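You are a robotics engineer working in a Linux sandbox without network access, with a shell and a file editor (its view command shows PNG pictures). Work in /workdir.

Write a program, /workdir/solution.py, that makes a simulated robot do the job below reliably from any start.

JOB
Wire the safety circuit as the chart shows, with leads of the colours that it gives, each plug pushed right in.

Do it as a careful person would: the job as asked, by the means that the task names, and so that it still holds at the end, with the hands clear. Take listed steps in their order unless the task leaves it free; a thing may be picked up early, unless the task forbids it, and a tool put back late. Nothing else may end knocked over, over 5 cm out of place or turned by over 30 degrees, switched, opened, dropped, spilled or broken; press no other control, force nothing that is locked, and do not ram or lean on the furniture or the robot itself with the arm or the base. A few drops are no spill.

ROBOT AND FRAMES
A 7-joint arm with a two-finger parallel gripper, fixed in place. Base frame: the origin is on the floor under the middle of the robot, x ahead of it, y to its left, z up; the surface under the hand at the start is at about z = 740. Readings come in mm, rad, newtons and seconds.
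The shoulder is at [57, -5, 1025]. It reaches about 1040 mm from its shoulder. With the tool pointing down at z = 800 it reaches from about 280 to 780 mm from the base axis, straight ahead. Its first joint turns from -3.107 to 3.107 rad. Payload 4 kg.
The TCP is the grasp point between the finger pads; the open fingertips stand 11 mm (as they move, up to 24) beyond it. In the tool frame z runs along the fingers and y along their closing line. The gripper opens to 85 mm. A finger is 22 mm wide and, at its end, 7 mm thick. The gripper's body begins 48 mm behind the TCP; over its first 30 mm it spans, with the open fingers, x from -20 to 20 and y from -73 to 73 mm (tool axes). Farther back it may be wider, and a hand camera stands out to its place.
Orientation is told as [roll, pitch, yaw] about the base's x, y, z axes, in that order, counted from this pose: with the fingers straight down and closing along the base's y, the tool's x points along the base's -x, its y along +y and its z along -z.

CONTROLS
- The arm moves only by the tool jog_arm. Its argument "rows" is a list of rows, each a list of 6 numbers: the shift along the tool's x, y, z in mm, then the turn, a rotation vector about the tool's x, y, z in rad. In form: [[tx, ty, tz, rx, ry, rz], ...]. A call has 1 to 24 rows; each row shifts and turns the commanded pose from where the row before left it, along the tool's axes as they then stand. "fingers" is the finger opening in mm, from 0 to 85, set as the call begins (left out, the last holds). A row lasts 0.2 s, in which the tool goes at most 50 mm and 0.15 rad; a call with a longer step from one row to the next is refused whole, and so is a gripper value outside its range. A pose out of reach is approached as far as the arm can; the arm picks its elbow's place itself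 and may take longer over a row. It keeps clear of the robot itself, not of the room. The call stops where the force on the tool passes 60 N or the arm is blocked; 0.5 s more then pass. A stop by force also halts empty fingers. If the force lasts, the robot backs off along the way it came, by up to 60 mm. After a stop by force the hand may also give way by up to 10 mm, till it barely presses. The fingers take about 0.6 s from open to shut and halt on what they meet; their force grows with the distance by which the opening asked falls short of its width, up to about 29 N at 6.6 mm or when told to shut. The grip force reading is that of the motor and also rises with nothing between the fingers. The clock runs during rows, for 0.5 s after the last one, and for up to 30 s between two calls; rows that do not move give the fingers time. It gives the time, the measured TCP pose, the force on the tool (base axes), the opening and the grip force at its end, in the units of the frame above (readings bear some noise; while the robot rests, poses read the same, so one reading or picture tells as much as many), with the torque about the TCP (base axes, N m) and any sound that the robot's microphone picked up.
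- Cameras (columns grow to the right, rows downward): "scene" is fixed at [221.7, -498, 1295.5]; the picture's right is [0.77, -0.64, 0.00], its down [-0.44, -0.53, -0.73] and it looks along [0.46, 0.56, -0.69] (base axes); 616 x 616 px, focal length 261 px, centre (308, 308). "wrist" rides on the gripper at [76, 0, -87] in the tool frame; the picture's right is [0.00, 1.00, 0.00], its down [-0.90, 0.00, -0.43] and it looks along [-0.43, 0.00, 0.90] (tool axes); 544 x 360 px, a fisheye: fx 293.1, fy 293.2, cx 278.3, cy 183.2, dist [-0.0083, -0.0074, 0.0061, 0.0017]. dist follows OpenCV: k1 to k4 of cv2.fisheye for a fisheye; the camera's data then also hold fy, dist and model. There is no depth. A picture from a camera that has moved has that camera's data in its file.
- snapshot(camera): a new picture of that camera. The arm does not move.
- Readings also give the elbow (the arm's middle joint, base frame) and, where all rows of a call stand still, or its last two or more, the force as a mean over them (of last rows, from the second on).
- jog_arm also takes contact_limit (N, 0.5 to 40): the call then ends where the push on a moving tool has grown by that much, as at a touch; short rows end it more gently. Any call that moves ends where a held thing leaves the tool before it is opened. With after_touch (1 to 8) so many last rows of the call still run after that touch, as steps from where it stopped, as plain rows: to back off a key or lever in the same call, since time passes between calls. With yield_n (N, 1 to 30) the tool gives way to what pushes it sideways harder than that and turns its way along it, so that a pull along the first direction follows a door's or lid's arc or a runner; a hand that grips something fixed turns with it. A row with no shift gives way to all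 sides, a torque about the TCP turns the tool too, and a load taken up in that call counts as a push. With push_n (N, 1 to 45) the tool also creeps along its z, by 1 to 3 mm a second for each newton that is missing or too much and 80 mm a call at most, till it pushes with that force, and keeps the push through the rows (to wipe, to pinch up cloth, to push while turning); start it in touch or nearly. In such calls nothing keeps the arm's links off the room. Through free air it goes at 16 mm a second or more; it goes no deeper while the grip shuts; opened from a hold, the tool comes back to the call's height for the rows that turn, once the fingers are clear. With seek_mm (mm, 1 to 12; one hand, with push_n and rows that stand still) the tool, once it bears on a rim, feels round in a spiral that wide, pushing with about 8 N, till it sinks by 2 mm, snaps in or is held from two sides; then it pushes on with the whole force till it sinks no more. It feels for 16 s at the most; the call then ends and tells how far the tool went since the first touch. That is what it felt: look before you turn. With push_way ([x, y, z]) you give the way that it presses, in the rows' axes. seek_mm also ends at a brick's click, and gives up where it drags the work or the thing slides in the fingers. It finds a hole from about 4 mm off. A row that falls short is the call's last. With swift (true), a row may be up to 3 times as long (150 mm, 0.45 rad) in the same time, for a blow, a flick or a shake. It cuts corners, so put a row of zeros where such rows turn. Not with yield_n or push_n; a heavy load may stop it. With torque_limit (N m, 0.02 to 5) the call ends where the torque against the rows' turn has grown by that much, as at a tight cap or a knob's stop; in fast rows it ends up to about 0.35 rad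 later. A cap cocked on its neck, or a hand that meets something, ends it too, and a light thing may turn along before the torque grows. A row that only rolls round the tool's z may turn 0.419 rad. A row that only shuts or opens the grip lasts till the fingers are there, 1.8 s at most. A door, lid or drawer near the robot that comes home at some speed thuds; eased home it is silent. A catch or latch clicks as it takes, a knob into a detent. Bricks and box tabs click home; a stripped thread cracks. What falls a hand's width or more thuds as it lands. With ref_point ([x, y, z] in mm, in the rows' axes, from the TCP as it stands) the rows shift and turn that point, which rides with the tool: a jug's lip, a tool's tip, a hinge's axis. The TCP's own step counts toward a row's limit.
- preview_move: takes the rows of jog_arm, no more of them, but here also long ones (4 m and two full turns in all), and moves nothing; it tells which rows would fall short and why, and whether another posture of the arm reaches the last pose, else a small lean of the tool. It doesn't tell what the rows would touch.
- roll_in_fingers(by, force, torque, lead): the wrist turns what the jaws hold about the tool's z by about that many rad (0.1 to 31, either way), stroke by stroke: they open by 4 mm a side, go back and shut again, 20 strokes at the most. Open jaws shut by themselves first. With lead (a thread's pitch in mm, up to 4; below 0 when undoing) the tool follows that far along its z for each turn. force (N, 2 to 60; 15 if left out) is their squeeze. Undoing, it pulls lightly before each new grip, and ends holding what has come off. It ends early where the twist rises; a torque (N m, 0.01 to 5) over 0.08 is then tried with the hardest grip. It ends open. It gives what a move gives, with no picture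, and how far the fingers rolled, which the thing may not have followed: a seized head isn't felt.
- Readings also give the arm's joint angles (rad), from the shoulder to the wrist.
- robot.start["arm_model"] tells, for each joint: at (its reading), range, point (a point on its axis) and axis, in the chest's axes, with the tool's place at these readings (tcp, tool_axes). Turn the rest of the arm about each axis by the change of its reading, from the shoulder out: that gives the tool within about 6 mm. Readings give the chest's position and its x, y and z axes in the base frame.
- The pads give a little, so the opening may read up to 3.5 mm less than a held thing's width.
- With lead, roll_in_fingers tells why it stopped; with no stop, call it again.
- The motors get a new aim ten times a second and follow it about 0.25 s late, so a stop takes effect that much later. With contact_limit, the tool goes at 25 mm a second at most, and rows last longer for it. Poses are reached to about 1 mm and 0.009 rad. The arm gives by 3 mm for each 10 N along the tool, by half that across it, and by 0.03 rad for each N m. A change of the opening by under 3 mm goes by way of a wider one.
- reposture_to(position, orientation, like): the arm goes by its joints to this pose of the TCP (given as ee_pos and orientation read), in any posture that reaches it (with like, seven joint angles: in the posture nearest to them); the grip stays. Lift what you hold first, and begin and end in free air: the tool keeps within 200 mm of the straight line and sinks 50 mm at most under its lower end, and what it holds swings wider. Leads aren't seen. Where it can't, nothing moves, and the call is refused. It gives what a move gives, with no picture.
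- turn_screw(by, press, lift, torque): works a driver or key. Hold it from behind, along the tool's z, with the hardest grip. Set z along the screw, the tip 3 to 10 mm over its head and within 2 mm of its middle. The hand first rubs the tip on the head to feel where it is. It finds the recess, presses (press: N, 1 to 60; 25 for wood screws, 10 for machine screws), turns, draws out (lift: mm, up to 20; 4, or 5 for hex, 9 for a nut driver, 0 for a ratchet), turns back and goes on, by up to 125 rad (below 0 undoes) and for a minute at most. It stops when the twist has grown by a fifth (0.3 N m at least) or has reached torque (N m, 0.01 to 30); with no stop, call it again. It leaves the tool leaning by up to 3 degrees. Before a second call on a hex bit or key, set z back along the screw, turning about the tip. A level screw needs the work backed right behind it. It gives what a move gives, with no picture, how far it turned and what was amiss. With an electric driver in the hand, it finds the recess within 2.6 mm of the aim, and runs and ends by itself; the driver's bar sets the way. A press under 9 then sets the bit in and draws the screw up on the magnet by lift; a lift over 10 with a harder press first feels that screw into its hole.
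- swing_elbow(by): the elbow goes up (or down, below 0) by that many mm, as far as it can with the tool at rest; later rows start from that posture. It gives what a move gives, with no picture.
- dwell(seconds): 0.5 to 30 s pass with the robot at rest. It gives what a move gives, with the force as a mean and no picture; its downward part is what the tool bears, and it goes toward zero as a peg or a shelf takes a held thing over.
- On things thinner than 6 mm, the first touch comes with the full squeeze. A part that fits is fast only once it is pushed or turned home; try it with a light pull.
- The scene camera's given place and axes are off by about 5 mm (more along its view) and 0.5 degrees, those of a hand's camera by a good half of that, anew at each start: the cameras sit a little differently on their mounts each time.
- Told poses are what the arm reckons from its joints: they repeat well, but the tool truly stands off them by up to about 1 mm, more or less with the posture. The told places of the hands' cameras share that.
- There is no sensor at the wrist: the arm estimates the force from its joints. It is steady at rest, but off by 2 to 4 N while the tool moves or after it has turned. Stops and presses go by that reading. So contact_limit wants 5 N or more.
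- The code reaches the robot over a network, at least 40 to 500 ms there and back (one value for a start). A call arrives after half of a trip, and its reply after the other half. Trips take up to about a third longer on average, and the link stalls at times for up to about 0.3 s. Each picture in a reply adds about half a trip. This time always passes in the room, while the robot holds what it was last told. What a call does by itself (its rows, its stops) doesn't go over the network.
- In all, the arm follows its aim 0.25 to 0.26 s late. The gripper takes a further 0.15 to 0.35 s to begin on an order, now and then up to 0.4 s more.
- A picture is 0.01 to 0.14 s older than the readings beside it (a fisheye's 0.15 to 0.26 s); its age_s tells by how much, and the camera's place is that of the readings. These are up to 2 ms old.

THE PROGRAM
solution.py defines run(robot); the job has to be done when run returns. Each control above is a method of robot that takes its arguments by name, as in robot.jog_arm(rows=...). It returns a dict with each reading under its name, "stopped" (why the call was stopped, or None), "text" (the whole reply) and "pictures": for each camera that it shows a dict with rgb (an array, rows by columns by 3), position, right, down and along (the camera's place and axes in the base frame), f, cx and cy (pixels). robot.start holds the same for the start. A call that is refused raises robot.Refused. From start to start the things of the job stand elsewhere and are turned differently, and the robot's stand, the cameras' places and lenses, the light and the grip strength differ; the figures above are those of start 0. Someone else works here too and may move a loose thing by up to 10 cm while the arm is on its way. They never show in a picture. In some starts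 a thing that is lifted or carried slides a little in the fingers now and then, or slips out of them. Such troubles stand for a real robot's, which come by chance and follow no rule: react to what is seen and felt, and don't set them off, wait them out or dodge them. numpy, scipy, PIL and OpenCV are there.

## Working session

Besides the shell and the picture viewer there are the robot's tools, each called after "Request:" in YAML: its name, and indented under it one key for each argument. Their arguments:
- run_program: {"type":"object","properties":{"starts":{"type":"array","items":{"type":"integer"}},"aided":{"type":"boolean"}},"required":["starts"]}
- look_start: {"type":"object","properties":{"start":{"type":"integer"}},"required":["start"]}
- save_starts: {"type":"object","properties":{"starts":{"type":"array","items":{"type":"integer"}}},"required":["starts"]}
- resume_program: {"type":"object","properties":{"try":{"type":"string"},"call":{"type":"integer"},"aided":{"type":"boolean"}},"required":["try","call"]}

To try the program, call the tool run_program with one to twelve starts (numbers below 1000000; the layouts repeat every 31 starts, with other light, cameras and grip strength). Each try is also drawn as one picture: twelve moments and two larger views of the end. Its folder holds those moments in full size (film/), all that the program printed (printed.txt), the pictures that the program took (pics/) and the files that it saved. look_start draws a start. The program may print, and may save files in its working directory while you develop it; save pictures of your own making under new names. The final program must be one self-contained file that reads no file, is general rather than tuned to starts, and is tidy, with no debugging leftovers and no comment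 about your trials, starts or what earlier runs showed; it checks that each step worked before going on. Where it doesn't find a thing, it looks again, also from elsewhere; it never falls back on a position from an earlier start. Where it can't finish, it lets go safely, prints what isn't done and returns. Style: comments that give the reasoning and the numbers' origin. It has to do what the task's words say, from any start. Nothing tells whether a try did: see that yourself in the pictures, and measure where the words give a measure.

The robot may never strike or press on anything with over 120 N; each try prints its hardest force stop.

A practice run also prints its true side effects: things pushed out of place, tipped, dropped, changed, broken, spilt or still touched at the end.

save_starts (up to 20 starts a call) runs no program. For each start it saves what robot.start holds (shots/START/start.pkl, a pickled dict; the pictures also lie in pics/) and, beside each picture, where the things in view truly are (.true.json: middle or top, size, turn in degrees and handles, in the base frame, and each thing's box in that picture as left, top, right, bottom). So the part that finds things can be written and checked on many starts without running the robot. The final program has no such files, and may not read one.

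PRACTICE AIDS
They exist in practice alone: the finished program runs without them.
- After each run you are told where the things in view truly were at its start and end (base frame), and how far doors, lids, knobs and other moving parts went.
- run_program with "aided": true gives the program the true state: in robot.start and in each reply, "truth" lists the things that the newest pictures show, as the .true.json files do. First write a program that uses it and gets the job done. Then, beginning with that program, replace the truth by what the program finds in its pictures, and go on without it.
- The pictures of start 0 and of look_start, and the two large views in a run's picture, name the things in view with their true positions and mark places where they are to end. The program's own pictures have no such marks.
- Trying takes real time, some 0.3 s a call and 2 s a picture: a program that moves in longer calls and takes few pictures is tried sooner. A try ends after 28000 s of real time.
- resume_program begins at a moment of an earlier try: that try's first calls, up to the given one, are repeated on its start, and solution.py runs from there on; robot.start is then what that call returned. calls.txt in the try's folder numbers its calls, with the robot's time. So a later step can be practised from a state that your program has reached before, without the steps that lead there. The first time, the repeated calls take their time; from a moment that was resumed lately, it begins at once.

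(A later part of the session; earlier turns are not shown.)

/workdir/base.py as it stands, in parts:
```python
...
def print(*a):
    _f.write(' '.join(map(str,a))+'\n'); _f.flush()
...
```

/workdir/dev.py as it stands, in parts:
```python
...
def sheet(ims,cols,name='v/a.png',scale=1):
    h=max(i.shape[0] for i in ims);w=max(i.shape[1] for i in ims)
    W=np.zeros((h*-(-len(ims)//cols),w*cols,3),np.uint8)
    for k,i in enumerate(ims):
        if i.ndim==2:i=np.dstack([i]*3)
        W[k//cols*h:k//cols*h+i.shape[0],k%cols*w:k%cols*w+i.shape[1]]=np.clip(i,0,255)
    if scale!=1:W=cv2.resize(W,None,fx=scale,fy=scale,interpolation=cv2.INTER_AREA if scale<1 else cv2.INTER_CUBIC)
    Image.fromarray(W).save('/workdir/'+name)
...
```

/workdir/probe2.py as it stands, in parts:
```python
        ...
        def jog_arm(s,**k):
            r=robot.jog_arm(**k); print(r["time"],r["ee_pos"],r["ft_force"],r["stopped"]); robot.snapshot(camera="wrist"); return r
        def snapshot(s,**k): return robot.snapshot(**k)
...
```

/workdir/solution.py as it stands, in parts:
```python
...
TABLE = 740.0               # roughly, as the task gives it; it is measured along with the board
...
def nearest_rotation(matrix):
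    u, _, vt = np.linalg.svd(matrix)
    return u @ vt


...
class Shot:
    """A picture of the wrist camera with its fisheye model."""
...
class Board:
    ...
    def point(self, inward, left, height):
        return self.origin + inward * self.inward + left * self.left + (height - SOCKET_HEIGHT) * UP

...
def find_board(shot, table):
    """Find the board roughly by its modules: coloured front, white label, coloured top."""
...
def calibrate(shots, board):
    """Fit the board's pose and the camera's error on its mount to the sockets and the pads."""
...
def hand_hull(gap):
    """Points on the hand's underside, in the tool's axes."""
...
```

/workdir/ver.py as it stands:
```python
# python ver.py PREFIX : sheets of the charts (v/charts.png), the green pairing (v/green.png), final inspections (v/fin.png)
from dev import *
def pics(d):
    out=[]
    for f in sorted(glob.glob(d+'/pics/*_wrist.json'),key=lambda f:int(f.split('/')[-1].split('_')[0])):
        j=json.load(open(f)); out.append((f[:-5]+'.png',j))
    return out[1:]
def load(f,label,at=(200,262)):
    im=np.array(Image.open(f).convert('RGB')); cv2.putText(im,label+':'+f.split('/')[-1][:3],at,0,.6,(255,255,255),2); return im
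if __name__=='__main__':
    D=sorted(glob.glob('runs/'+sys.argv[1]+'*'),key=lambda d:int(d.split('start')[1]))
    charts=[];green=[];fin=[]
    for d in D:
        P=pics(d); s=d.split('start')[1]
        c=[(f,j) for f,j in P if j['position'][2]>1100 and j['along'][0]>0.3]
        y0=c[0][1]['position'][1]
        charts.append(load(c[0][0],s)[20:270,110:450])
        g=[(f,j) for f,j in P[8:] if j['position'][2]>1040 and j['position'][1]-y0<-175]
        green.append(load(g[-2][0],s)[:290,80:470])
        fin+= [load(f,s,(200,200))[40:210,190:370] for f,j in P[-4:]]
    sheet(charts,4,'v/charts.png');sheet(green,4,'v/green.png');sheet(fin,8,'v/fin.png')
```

View /workdir/v/g846.png

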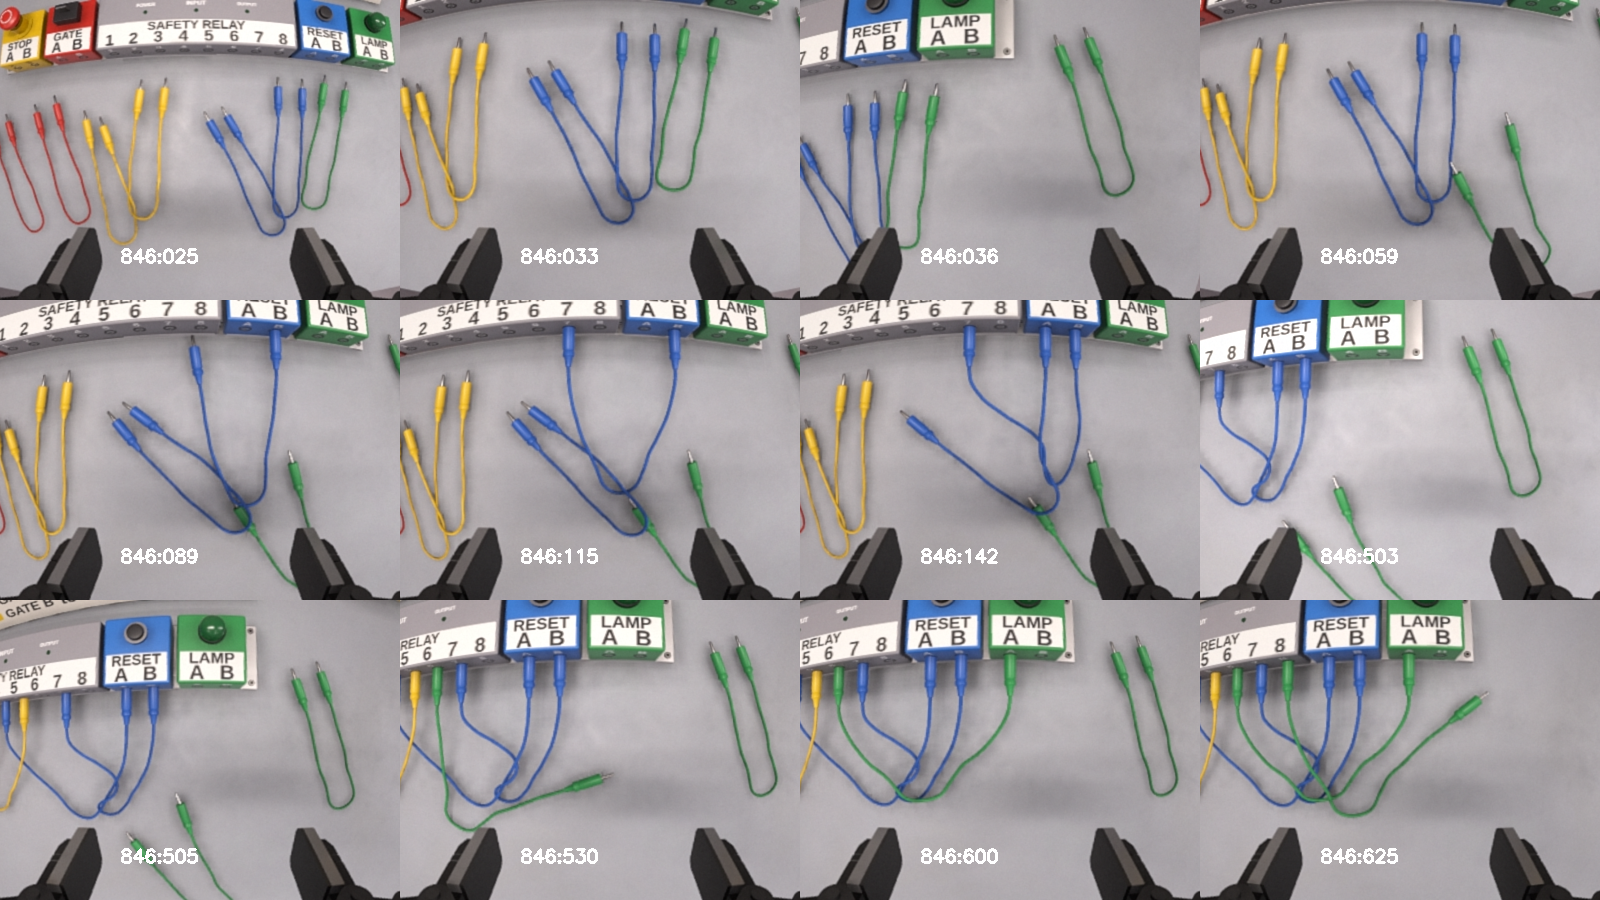

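View /workdir/v/green.png

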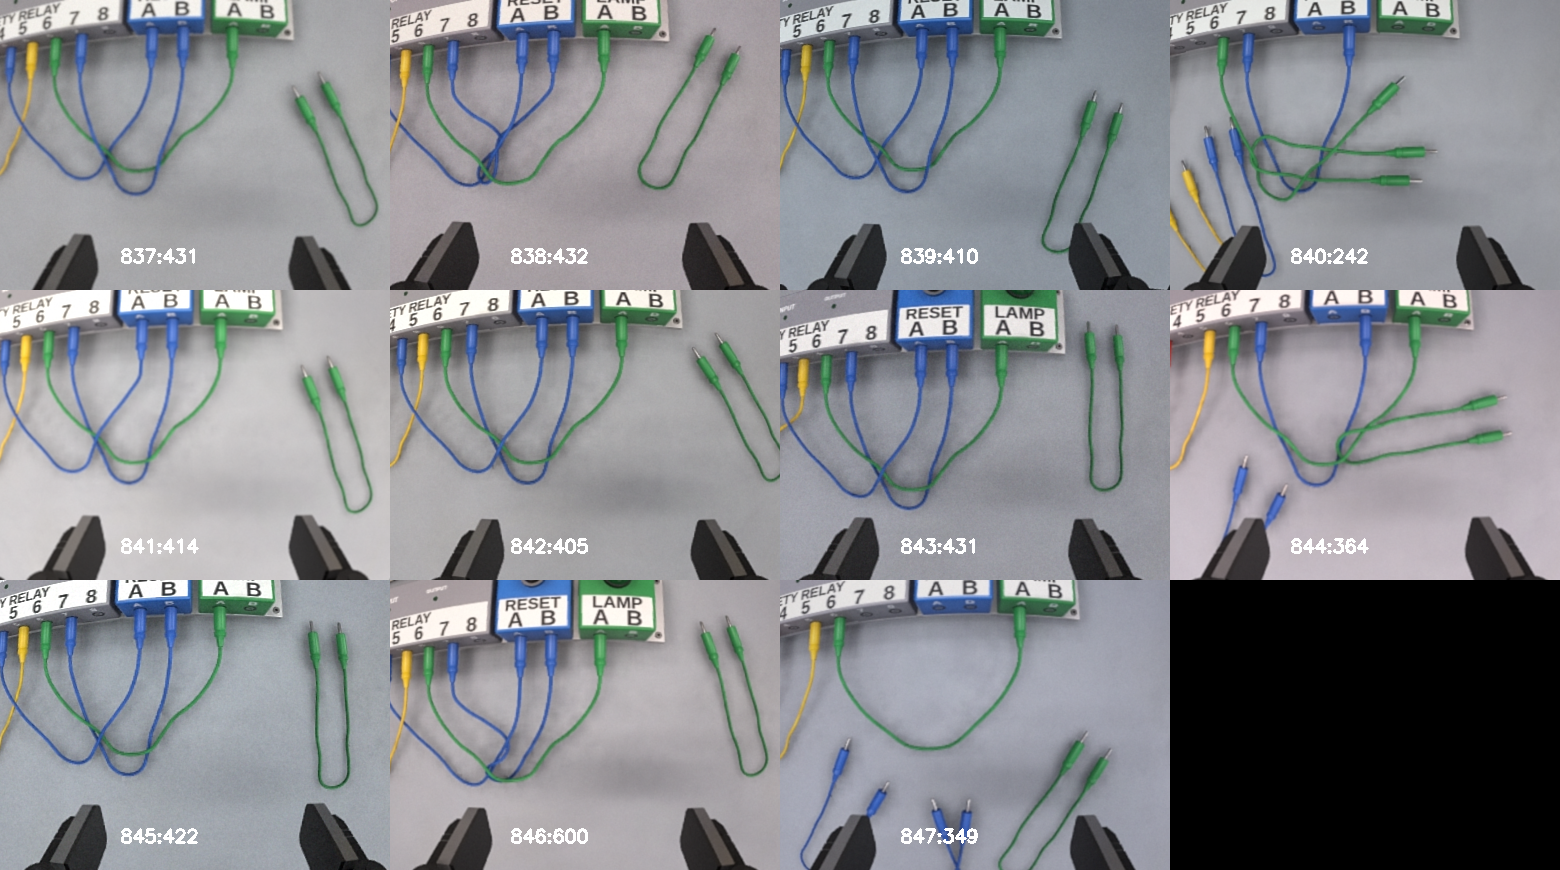

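View /workdir/v/fin.png

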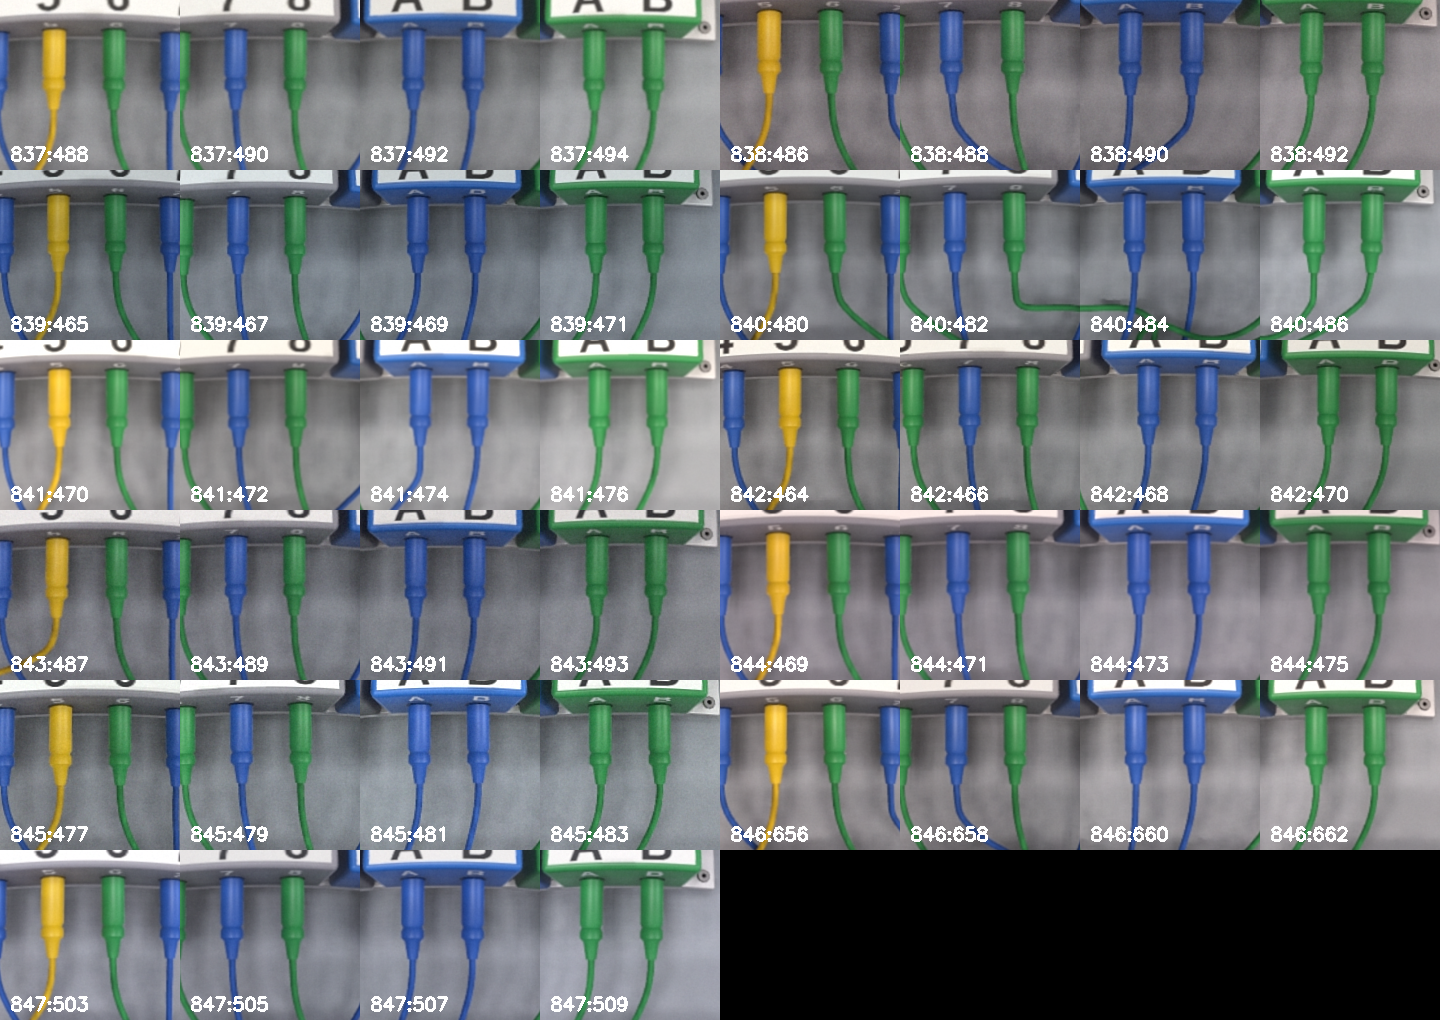

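```bash
cd /workdir && python - <<'E'
from ver import *
P=pics('runs/042_start840')
sel=[(f,j) for f,j in P if int(f.split('/')[-1][:3])>=240 and j['position'][2]>1040]
sheet([load(f,'840')[:300,80:480] for f,j in sel[:4]],4,'v/g840.png')
E
printf 'def run(robot):\n    print(robot.start.get("time"), robot.start.get("ee_pos"))\n' > solution.py
```

```text
(no output)
```

View /workdir/v/g840.png

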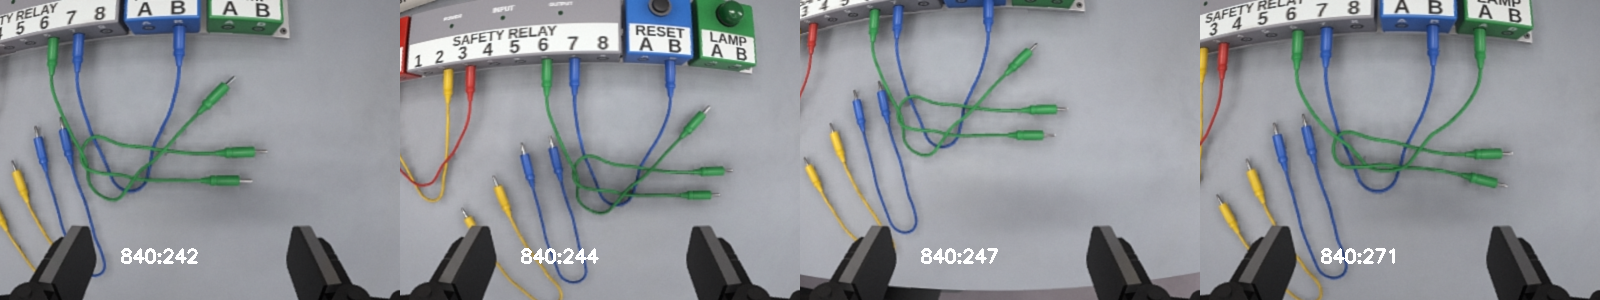

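Request:
resume_program:
  try: "042_start846"
  call: 155

```text
start 846: the program ran to its end; ended at 352 s after 0 calls; force stops 0; side effects: none; picture: runs/043_start846/film.png
truly, at the start (base frame, mm): red lead middle [433.0, 404.0, 743.0]; red plug middle [532.0, 460.0, 746.0], turned -71.0 degrees; red plug middle [546.0, 423.0, 746.0], turned -71.0 degrees; red lead middle [453.0, 310.0, 743.0]; red plug middle [555.0, 361.0, 746.0], turned -74.0 degrees; red plug middle [566.0, 322.0, 746.0], turned -74.0 degrees; yellow lead middle [422.0, 229.0, 744.0]; yellow plug middle [536.0, 269.0, 746.0], turned -79.0 degrees; yellow plug middle [526.0, 239.0, 747.0], turned -70.0 degrees; yellow lead middle [467.0, 179.0, 745.0]; yellow plug middle [579.0, 186.0, 746.0], turned -98.0 degrees; yellow plug middle [580.0, 149.0, 746.0], turned -97.0 degrees; blue lead middle [436.0, 8.0, 744.0]; blue plug middle [531.0, 75.0, 746.0], turned -61.0 degrees; blue plug middle [539.0, 49.0, 746.0], turned -60.0 degrees; blue lead middle [471.0, -40.0, 744.0]
truly, at the end (base frame, mm): red lead middle [433.0, 404.0, 743.0]; red plug middle [532.0, 460.0, 746.0], turned -71.0 degrees; red plug middle [546.0, 423.0, 746.0], turned -71.0 degrees; red lead middle [453.0, 310.0, 743.0]; red plug middle [555.0, 361.0, 746.0], turned -74.0 degrees; red plug middle [566.0, 322.0, 746.0], turned -74.0 degrees; yellow lead middle [347.0, 252.0, 744.0]; yellow plug middle [463.0, 261.0, 746.0], turned -92.0 degrees; yellow plug middle [456.0, 247.0, 746.0], turned -87.0 degrees; yellow lead middle [306.0, 207.0, 745.0]; yellow plug middle [414.0, 226.0, 746.0], turned -92.0 degrees; yellow plug middle [422.0, 174.0, 746.0], turned -98.0 degrees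; blue lead middle [529.0, 16.0, 763.0]; blue plug middle [630.0, 117.0, 774.0], turned -90.0 degrees; blue plug middle [630.0, -68.0, 774.0], turned -90.0 degrees; blue lead middle [532.0, -47.0, 761.0]
351.9 [404.3, 129.9, 828.2]
```

Request:
resume_program:
  try: "042_start846"
  call: 604

```text
start 846: the program ran to its end; ended at 1391 s after 0 calls; force stops 0; side effects: none; picture: runs/044_start846/film.png
truly, at the start (base frame, mm): red lead middle [433.0, 404.0, 743.0]; red plug middle [532.0, 460.0, 746.0], turned -71.0 degrees; red plug middle [546.0, 423.0, 746.0], turned -71.0 degrees; red lead middle [453.0, 310.0, 743.0]; red plug middle [555.0, 361.0, 746.0], turned -74.0 degrees; red plug middle [566.0, 322.0, 746.0], turned -74.0 degrees; yellow lead middle [422.0, 229.0, 744.0]; yellow plug middle [536.0, 269.0, 746.0], turned -79.0 degrees; yellow plug middle [526.0, 239.0, 747.0], turned -70.0 degrees; yellow lead middle [467.0, 179.0, 745.0]; yellow plug middle [579.0, 186.0, 746.0], turned -98.0 degrees; yellow plug middle [580.0, 149.0, 746.0], turned -97.0 degrees; blue lead middle [436.0, 8.0, 744.0]; blue plug middle [531.0, 75.0, 746.0], turned -61.0 degrees; blue plug middle [539.0, 49.0, 746.0], turned -60.0 degrees; blue lead middle [471.0, -40.0, 744.0]
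truly, at the end (base frame, mm): red lead middle [528.0, 302.0, 760.0]; red plug middle [630.0, 389.0, 774.0], turned -90.0 degrees; red plug middle [630.0, 219.0, 774.0], turned -90.0 degrees; red lead middle [534.0, 251.0, 761.0]; red plug middle [630.0, 355.0, 774.0], turned -90.0 degrees; red plug middle [630.0, 151.0, 774.0], turned -90.0 degrees; yellow lead middle [535.0, 259.0, 760.0]; yellow plug middle [630.0, 185.0, 774.0], turned 90.0 degrees; yellow plug middle [630.0, 302.0, 774.0], turned -90.0 degrees; yellow lead middle [530.0, 174.0, 760.0]; yellow plug middle [630.0, 268.0, 774.0], turned -90.0 degrees; yellow plug middle [630.0, 83.0, 774.0], turned -90.0 degrees; blue lead middle [529.0, 17.0, 760.0]; blue plug middle [630.0, 117.0, 774.0], turned -90.0 degrees; blue plug middle [630.0, -68.0, 774.0], turned -90.0 degrees; blue lead middle [533.0, -46.0, 760.0]
1390.5 [556.7, -171.5, 943.0]
```

```bash
cd /workdir && cp v/solution_040.py solution.py && cat >> solution.py <<'E'


def run(robot):
    robot.start["pictures"] = robot.snapshot(camera="wrist")["pictures"]
    r = robot.jog_arm(rows=[[0, 0, -30, 0, 0, 0]] * 4)
    print(r["ee_pos"])
    for _ in range(4):
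        r = robot.dwell(seconds=30)
    print(r["time"])
E
```

```text
(no output)
```

Request:
resume_program:
  try: "042_start846"
  call: 604

```text
start 846: the program ran to its end; ended at 1517 s after 6 calls; force stops 0; side effects: none; picture: runs/045_start846/film.png
truly, at the start (base frame, mm): red lead middle [433.0, 404.0, 743.0]; red plug middle [532.0, 460.0, 746.0], turned -71.0 degrees; red plug middle [546.0, 423.0, 746.0], turned -71.0 degrees; red lead middle [453.0, 310.0, 743.0]; red plug middle [555.0, 361.0, 746.0], turned -74.0 degrees; red plug middle [566.0, 322.0, 746.0], turned -74.0 degrees; yellow lead middle [422.0, 229.0, 744.0]; yellow plug middle [536.0, 269.0, 746.0], turned -79.0 degrees; yellow plug middle [526.0, 239.0, 747.0], turned -70.0 degrees; yellow lead middle [467.0, 179.0, 745.0]; yellow plug middle [579.0, 186.0, 746.0], turned -98.0 degrees; yellow plug middle [580.0, 149.0, 746.0], turned -97.0 degrees; blue lead middle [436.0, 8.0, 744.0]; blue plug middle [531.0, 75.0, 746.0], turned -61.0 degrees; blue plug middle [539.0, 49.0, 746.0], turned -60.0 degrees; blue lead middle [471.0, -40.0, 744.0]
truly, at the end (base frame, mm): red lead middle [528.0, 302.0, 760.0]; red plug middle [630.0, 389.0, 774.0], turned -90.0 degrees; red plug middle [630.0, 219.0, 774.0], turned -90.0 degrees; red lead middle [534.0, 251.0, 761.0]; red plug middle [630.0, 355.0, 774.0], turned -90.0 degrees; red plug middle [630.0, 151.0, 774.0], turned -90.0 degrees; yellow lead middle [535.0, 259.0, 760.0]; yellow plug middle [630.0, 185.0, 774.0], turned 90.0 degrees; yellow plug middle [630.0, 302.0, 774.0], turned -90.0 degrees; yellow lead middle [530.0, 174.0, 760.0]; yellow plug middle [630.0, 268.0, 774.0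], turned -90.0 degrees; yellow plug middle [630.0, 83.0, 774.0], turned -90.0 degrees; blue lead middle [529.0, 17.0, 760.0]; blue plug middle [630.0, 117.0, 774.0], turned -90.0 degrees; blue plug middle [630.0, -68.0, 774.0], turned -90.0 degrees; blue lead middle [533.0, -46.0, 760.0]
[527.2, -171.6, 1059.0]
1517.2
```

```bash
cd /workdir && cp v/solution_040.py solution.py && md5sum solution.py runs/042_start846/solution.py && python - <<'E'
from ver import *
# nearest approach of the hand's hull to the reset button at the poses of the pictures of 846
d='runs/042_start846'; P=pics(d)
M=nearest_rotation([[0,1,0],[-0.9,0,-0.43],[-0.43,0,0.9]])
def shot(f,j,err=np.zeros(6)):
    data=dict(j); data['rgb']=np.array(Image.open(f).convert('RGB'))
    C=nearest_rotation([j['right'],j['down'],j['along']]); A=C.T@M; o=np.array(j['position'],float)
    return Shot(data,(o,C),(o-A@[76,0,-87],A),err)
first=shot(*P[0]); board,err=calibrate([first]+[shot(*p) for p in P[1:6]],find_board(first,TABLE))
B=board.point(60,-185,72); out=[]
for f,j in P:
    C=nearest_rotation([j['right'],j['down'],j['along']]); A=C.T@M; p=np.array(j['position'])-A@[76,0,-87]
    gap=85 if p[2]>830 else 13
    out.append((round(float(np.linalg.norm(p+hand_hull(gap)@A.T-B,axis=1).min())),f.split('/')[-1][:3]))
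print(sorted(out)[:8])
E
```

```text
241f5f2bd4b5ef68601499ce1c300eac  solution.py
241f5f2bd4b5ef68601499ce1c300eac  runs/042_start846/solution.py
[(50, '629'), (74, '131'), (76, '075'), (78, '120'), (85, '615'), (88, '542'), (89, '144'), (95, '532')]
```

```bash
cd /workdir && python - <<'E'
from ver import *
P=pics('runs/041_start833')
sel=[(f,j) for f,j in P[8:] if j['position'][2]>1040 and j['position'][1]>230]
print([f.split('/')[-1][:3] for f,j in sel])
sheet([load(f,'833')[:300,60:440] for f,j in sel[:12]],4,'v/g833.png',0.8)
E
python -m py_compile solution.py && md5sum solution.py && grep -c "dbg\|open(\|truth" solution.py; grep -n "^import\|^from" solution.py
```

```text
['024', '027', '061', '091', '117', '144', '163', '258', '373', '400', '423', '447']
241f5f2bd4b5ef68601499ce1c300eac  solution.py
0
10:import contextlib
11:import itertools
12:from collections import Counter
13:from dataclasses import dataclass
15:import cv2
16:import numpy as np
17:from scipy import ndimage
18:from scipy.optimize import least_squares, minimize
19:from scipy.spatial import cKDTree
20:from scipy.spatial.transform import Rotation
```

View /workdir/v/g833.png

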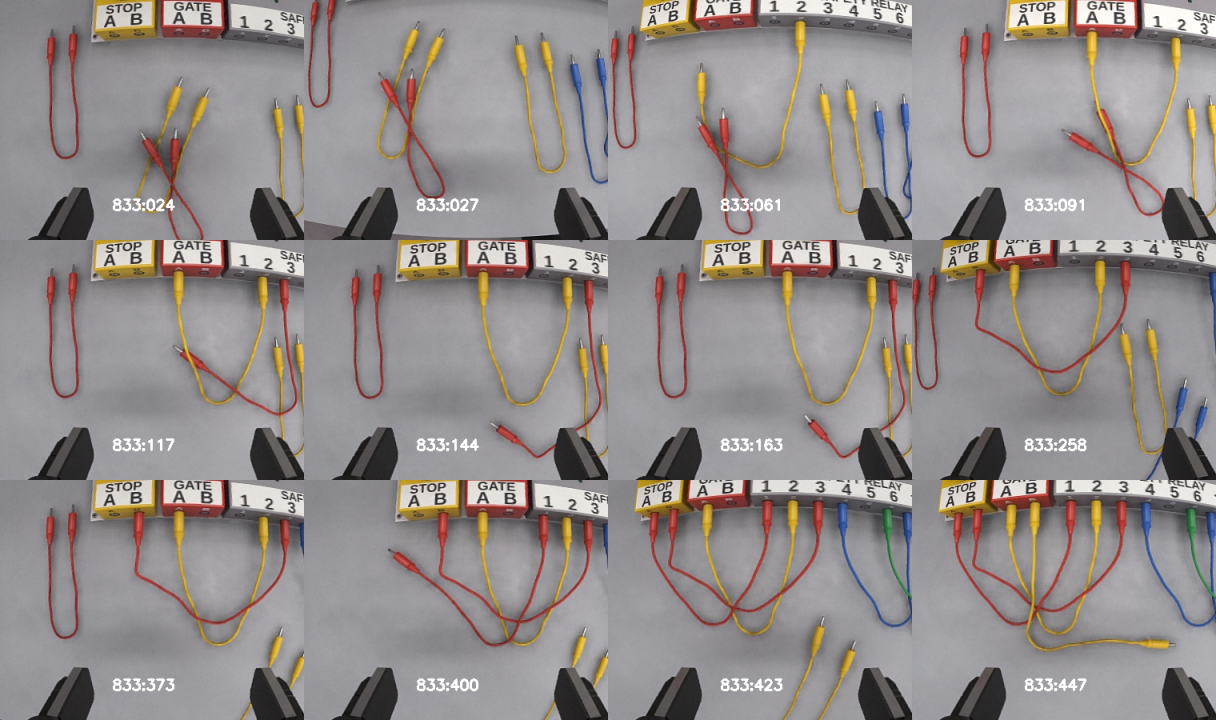

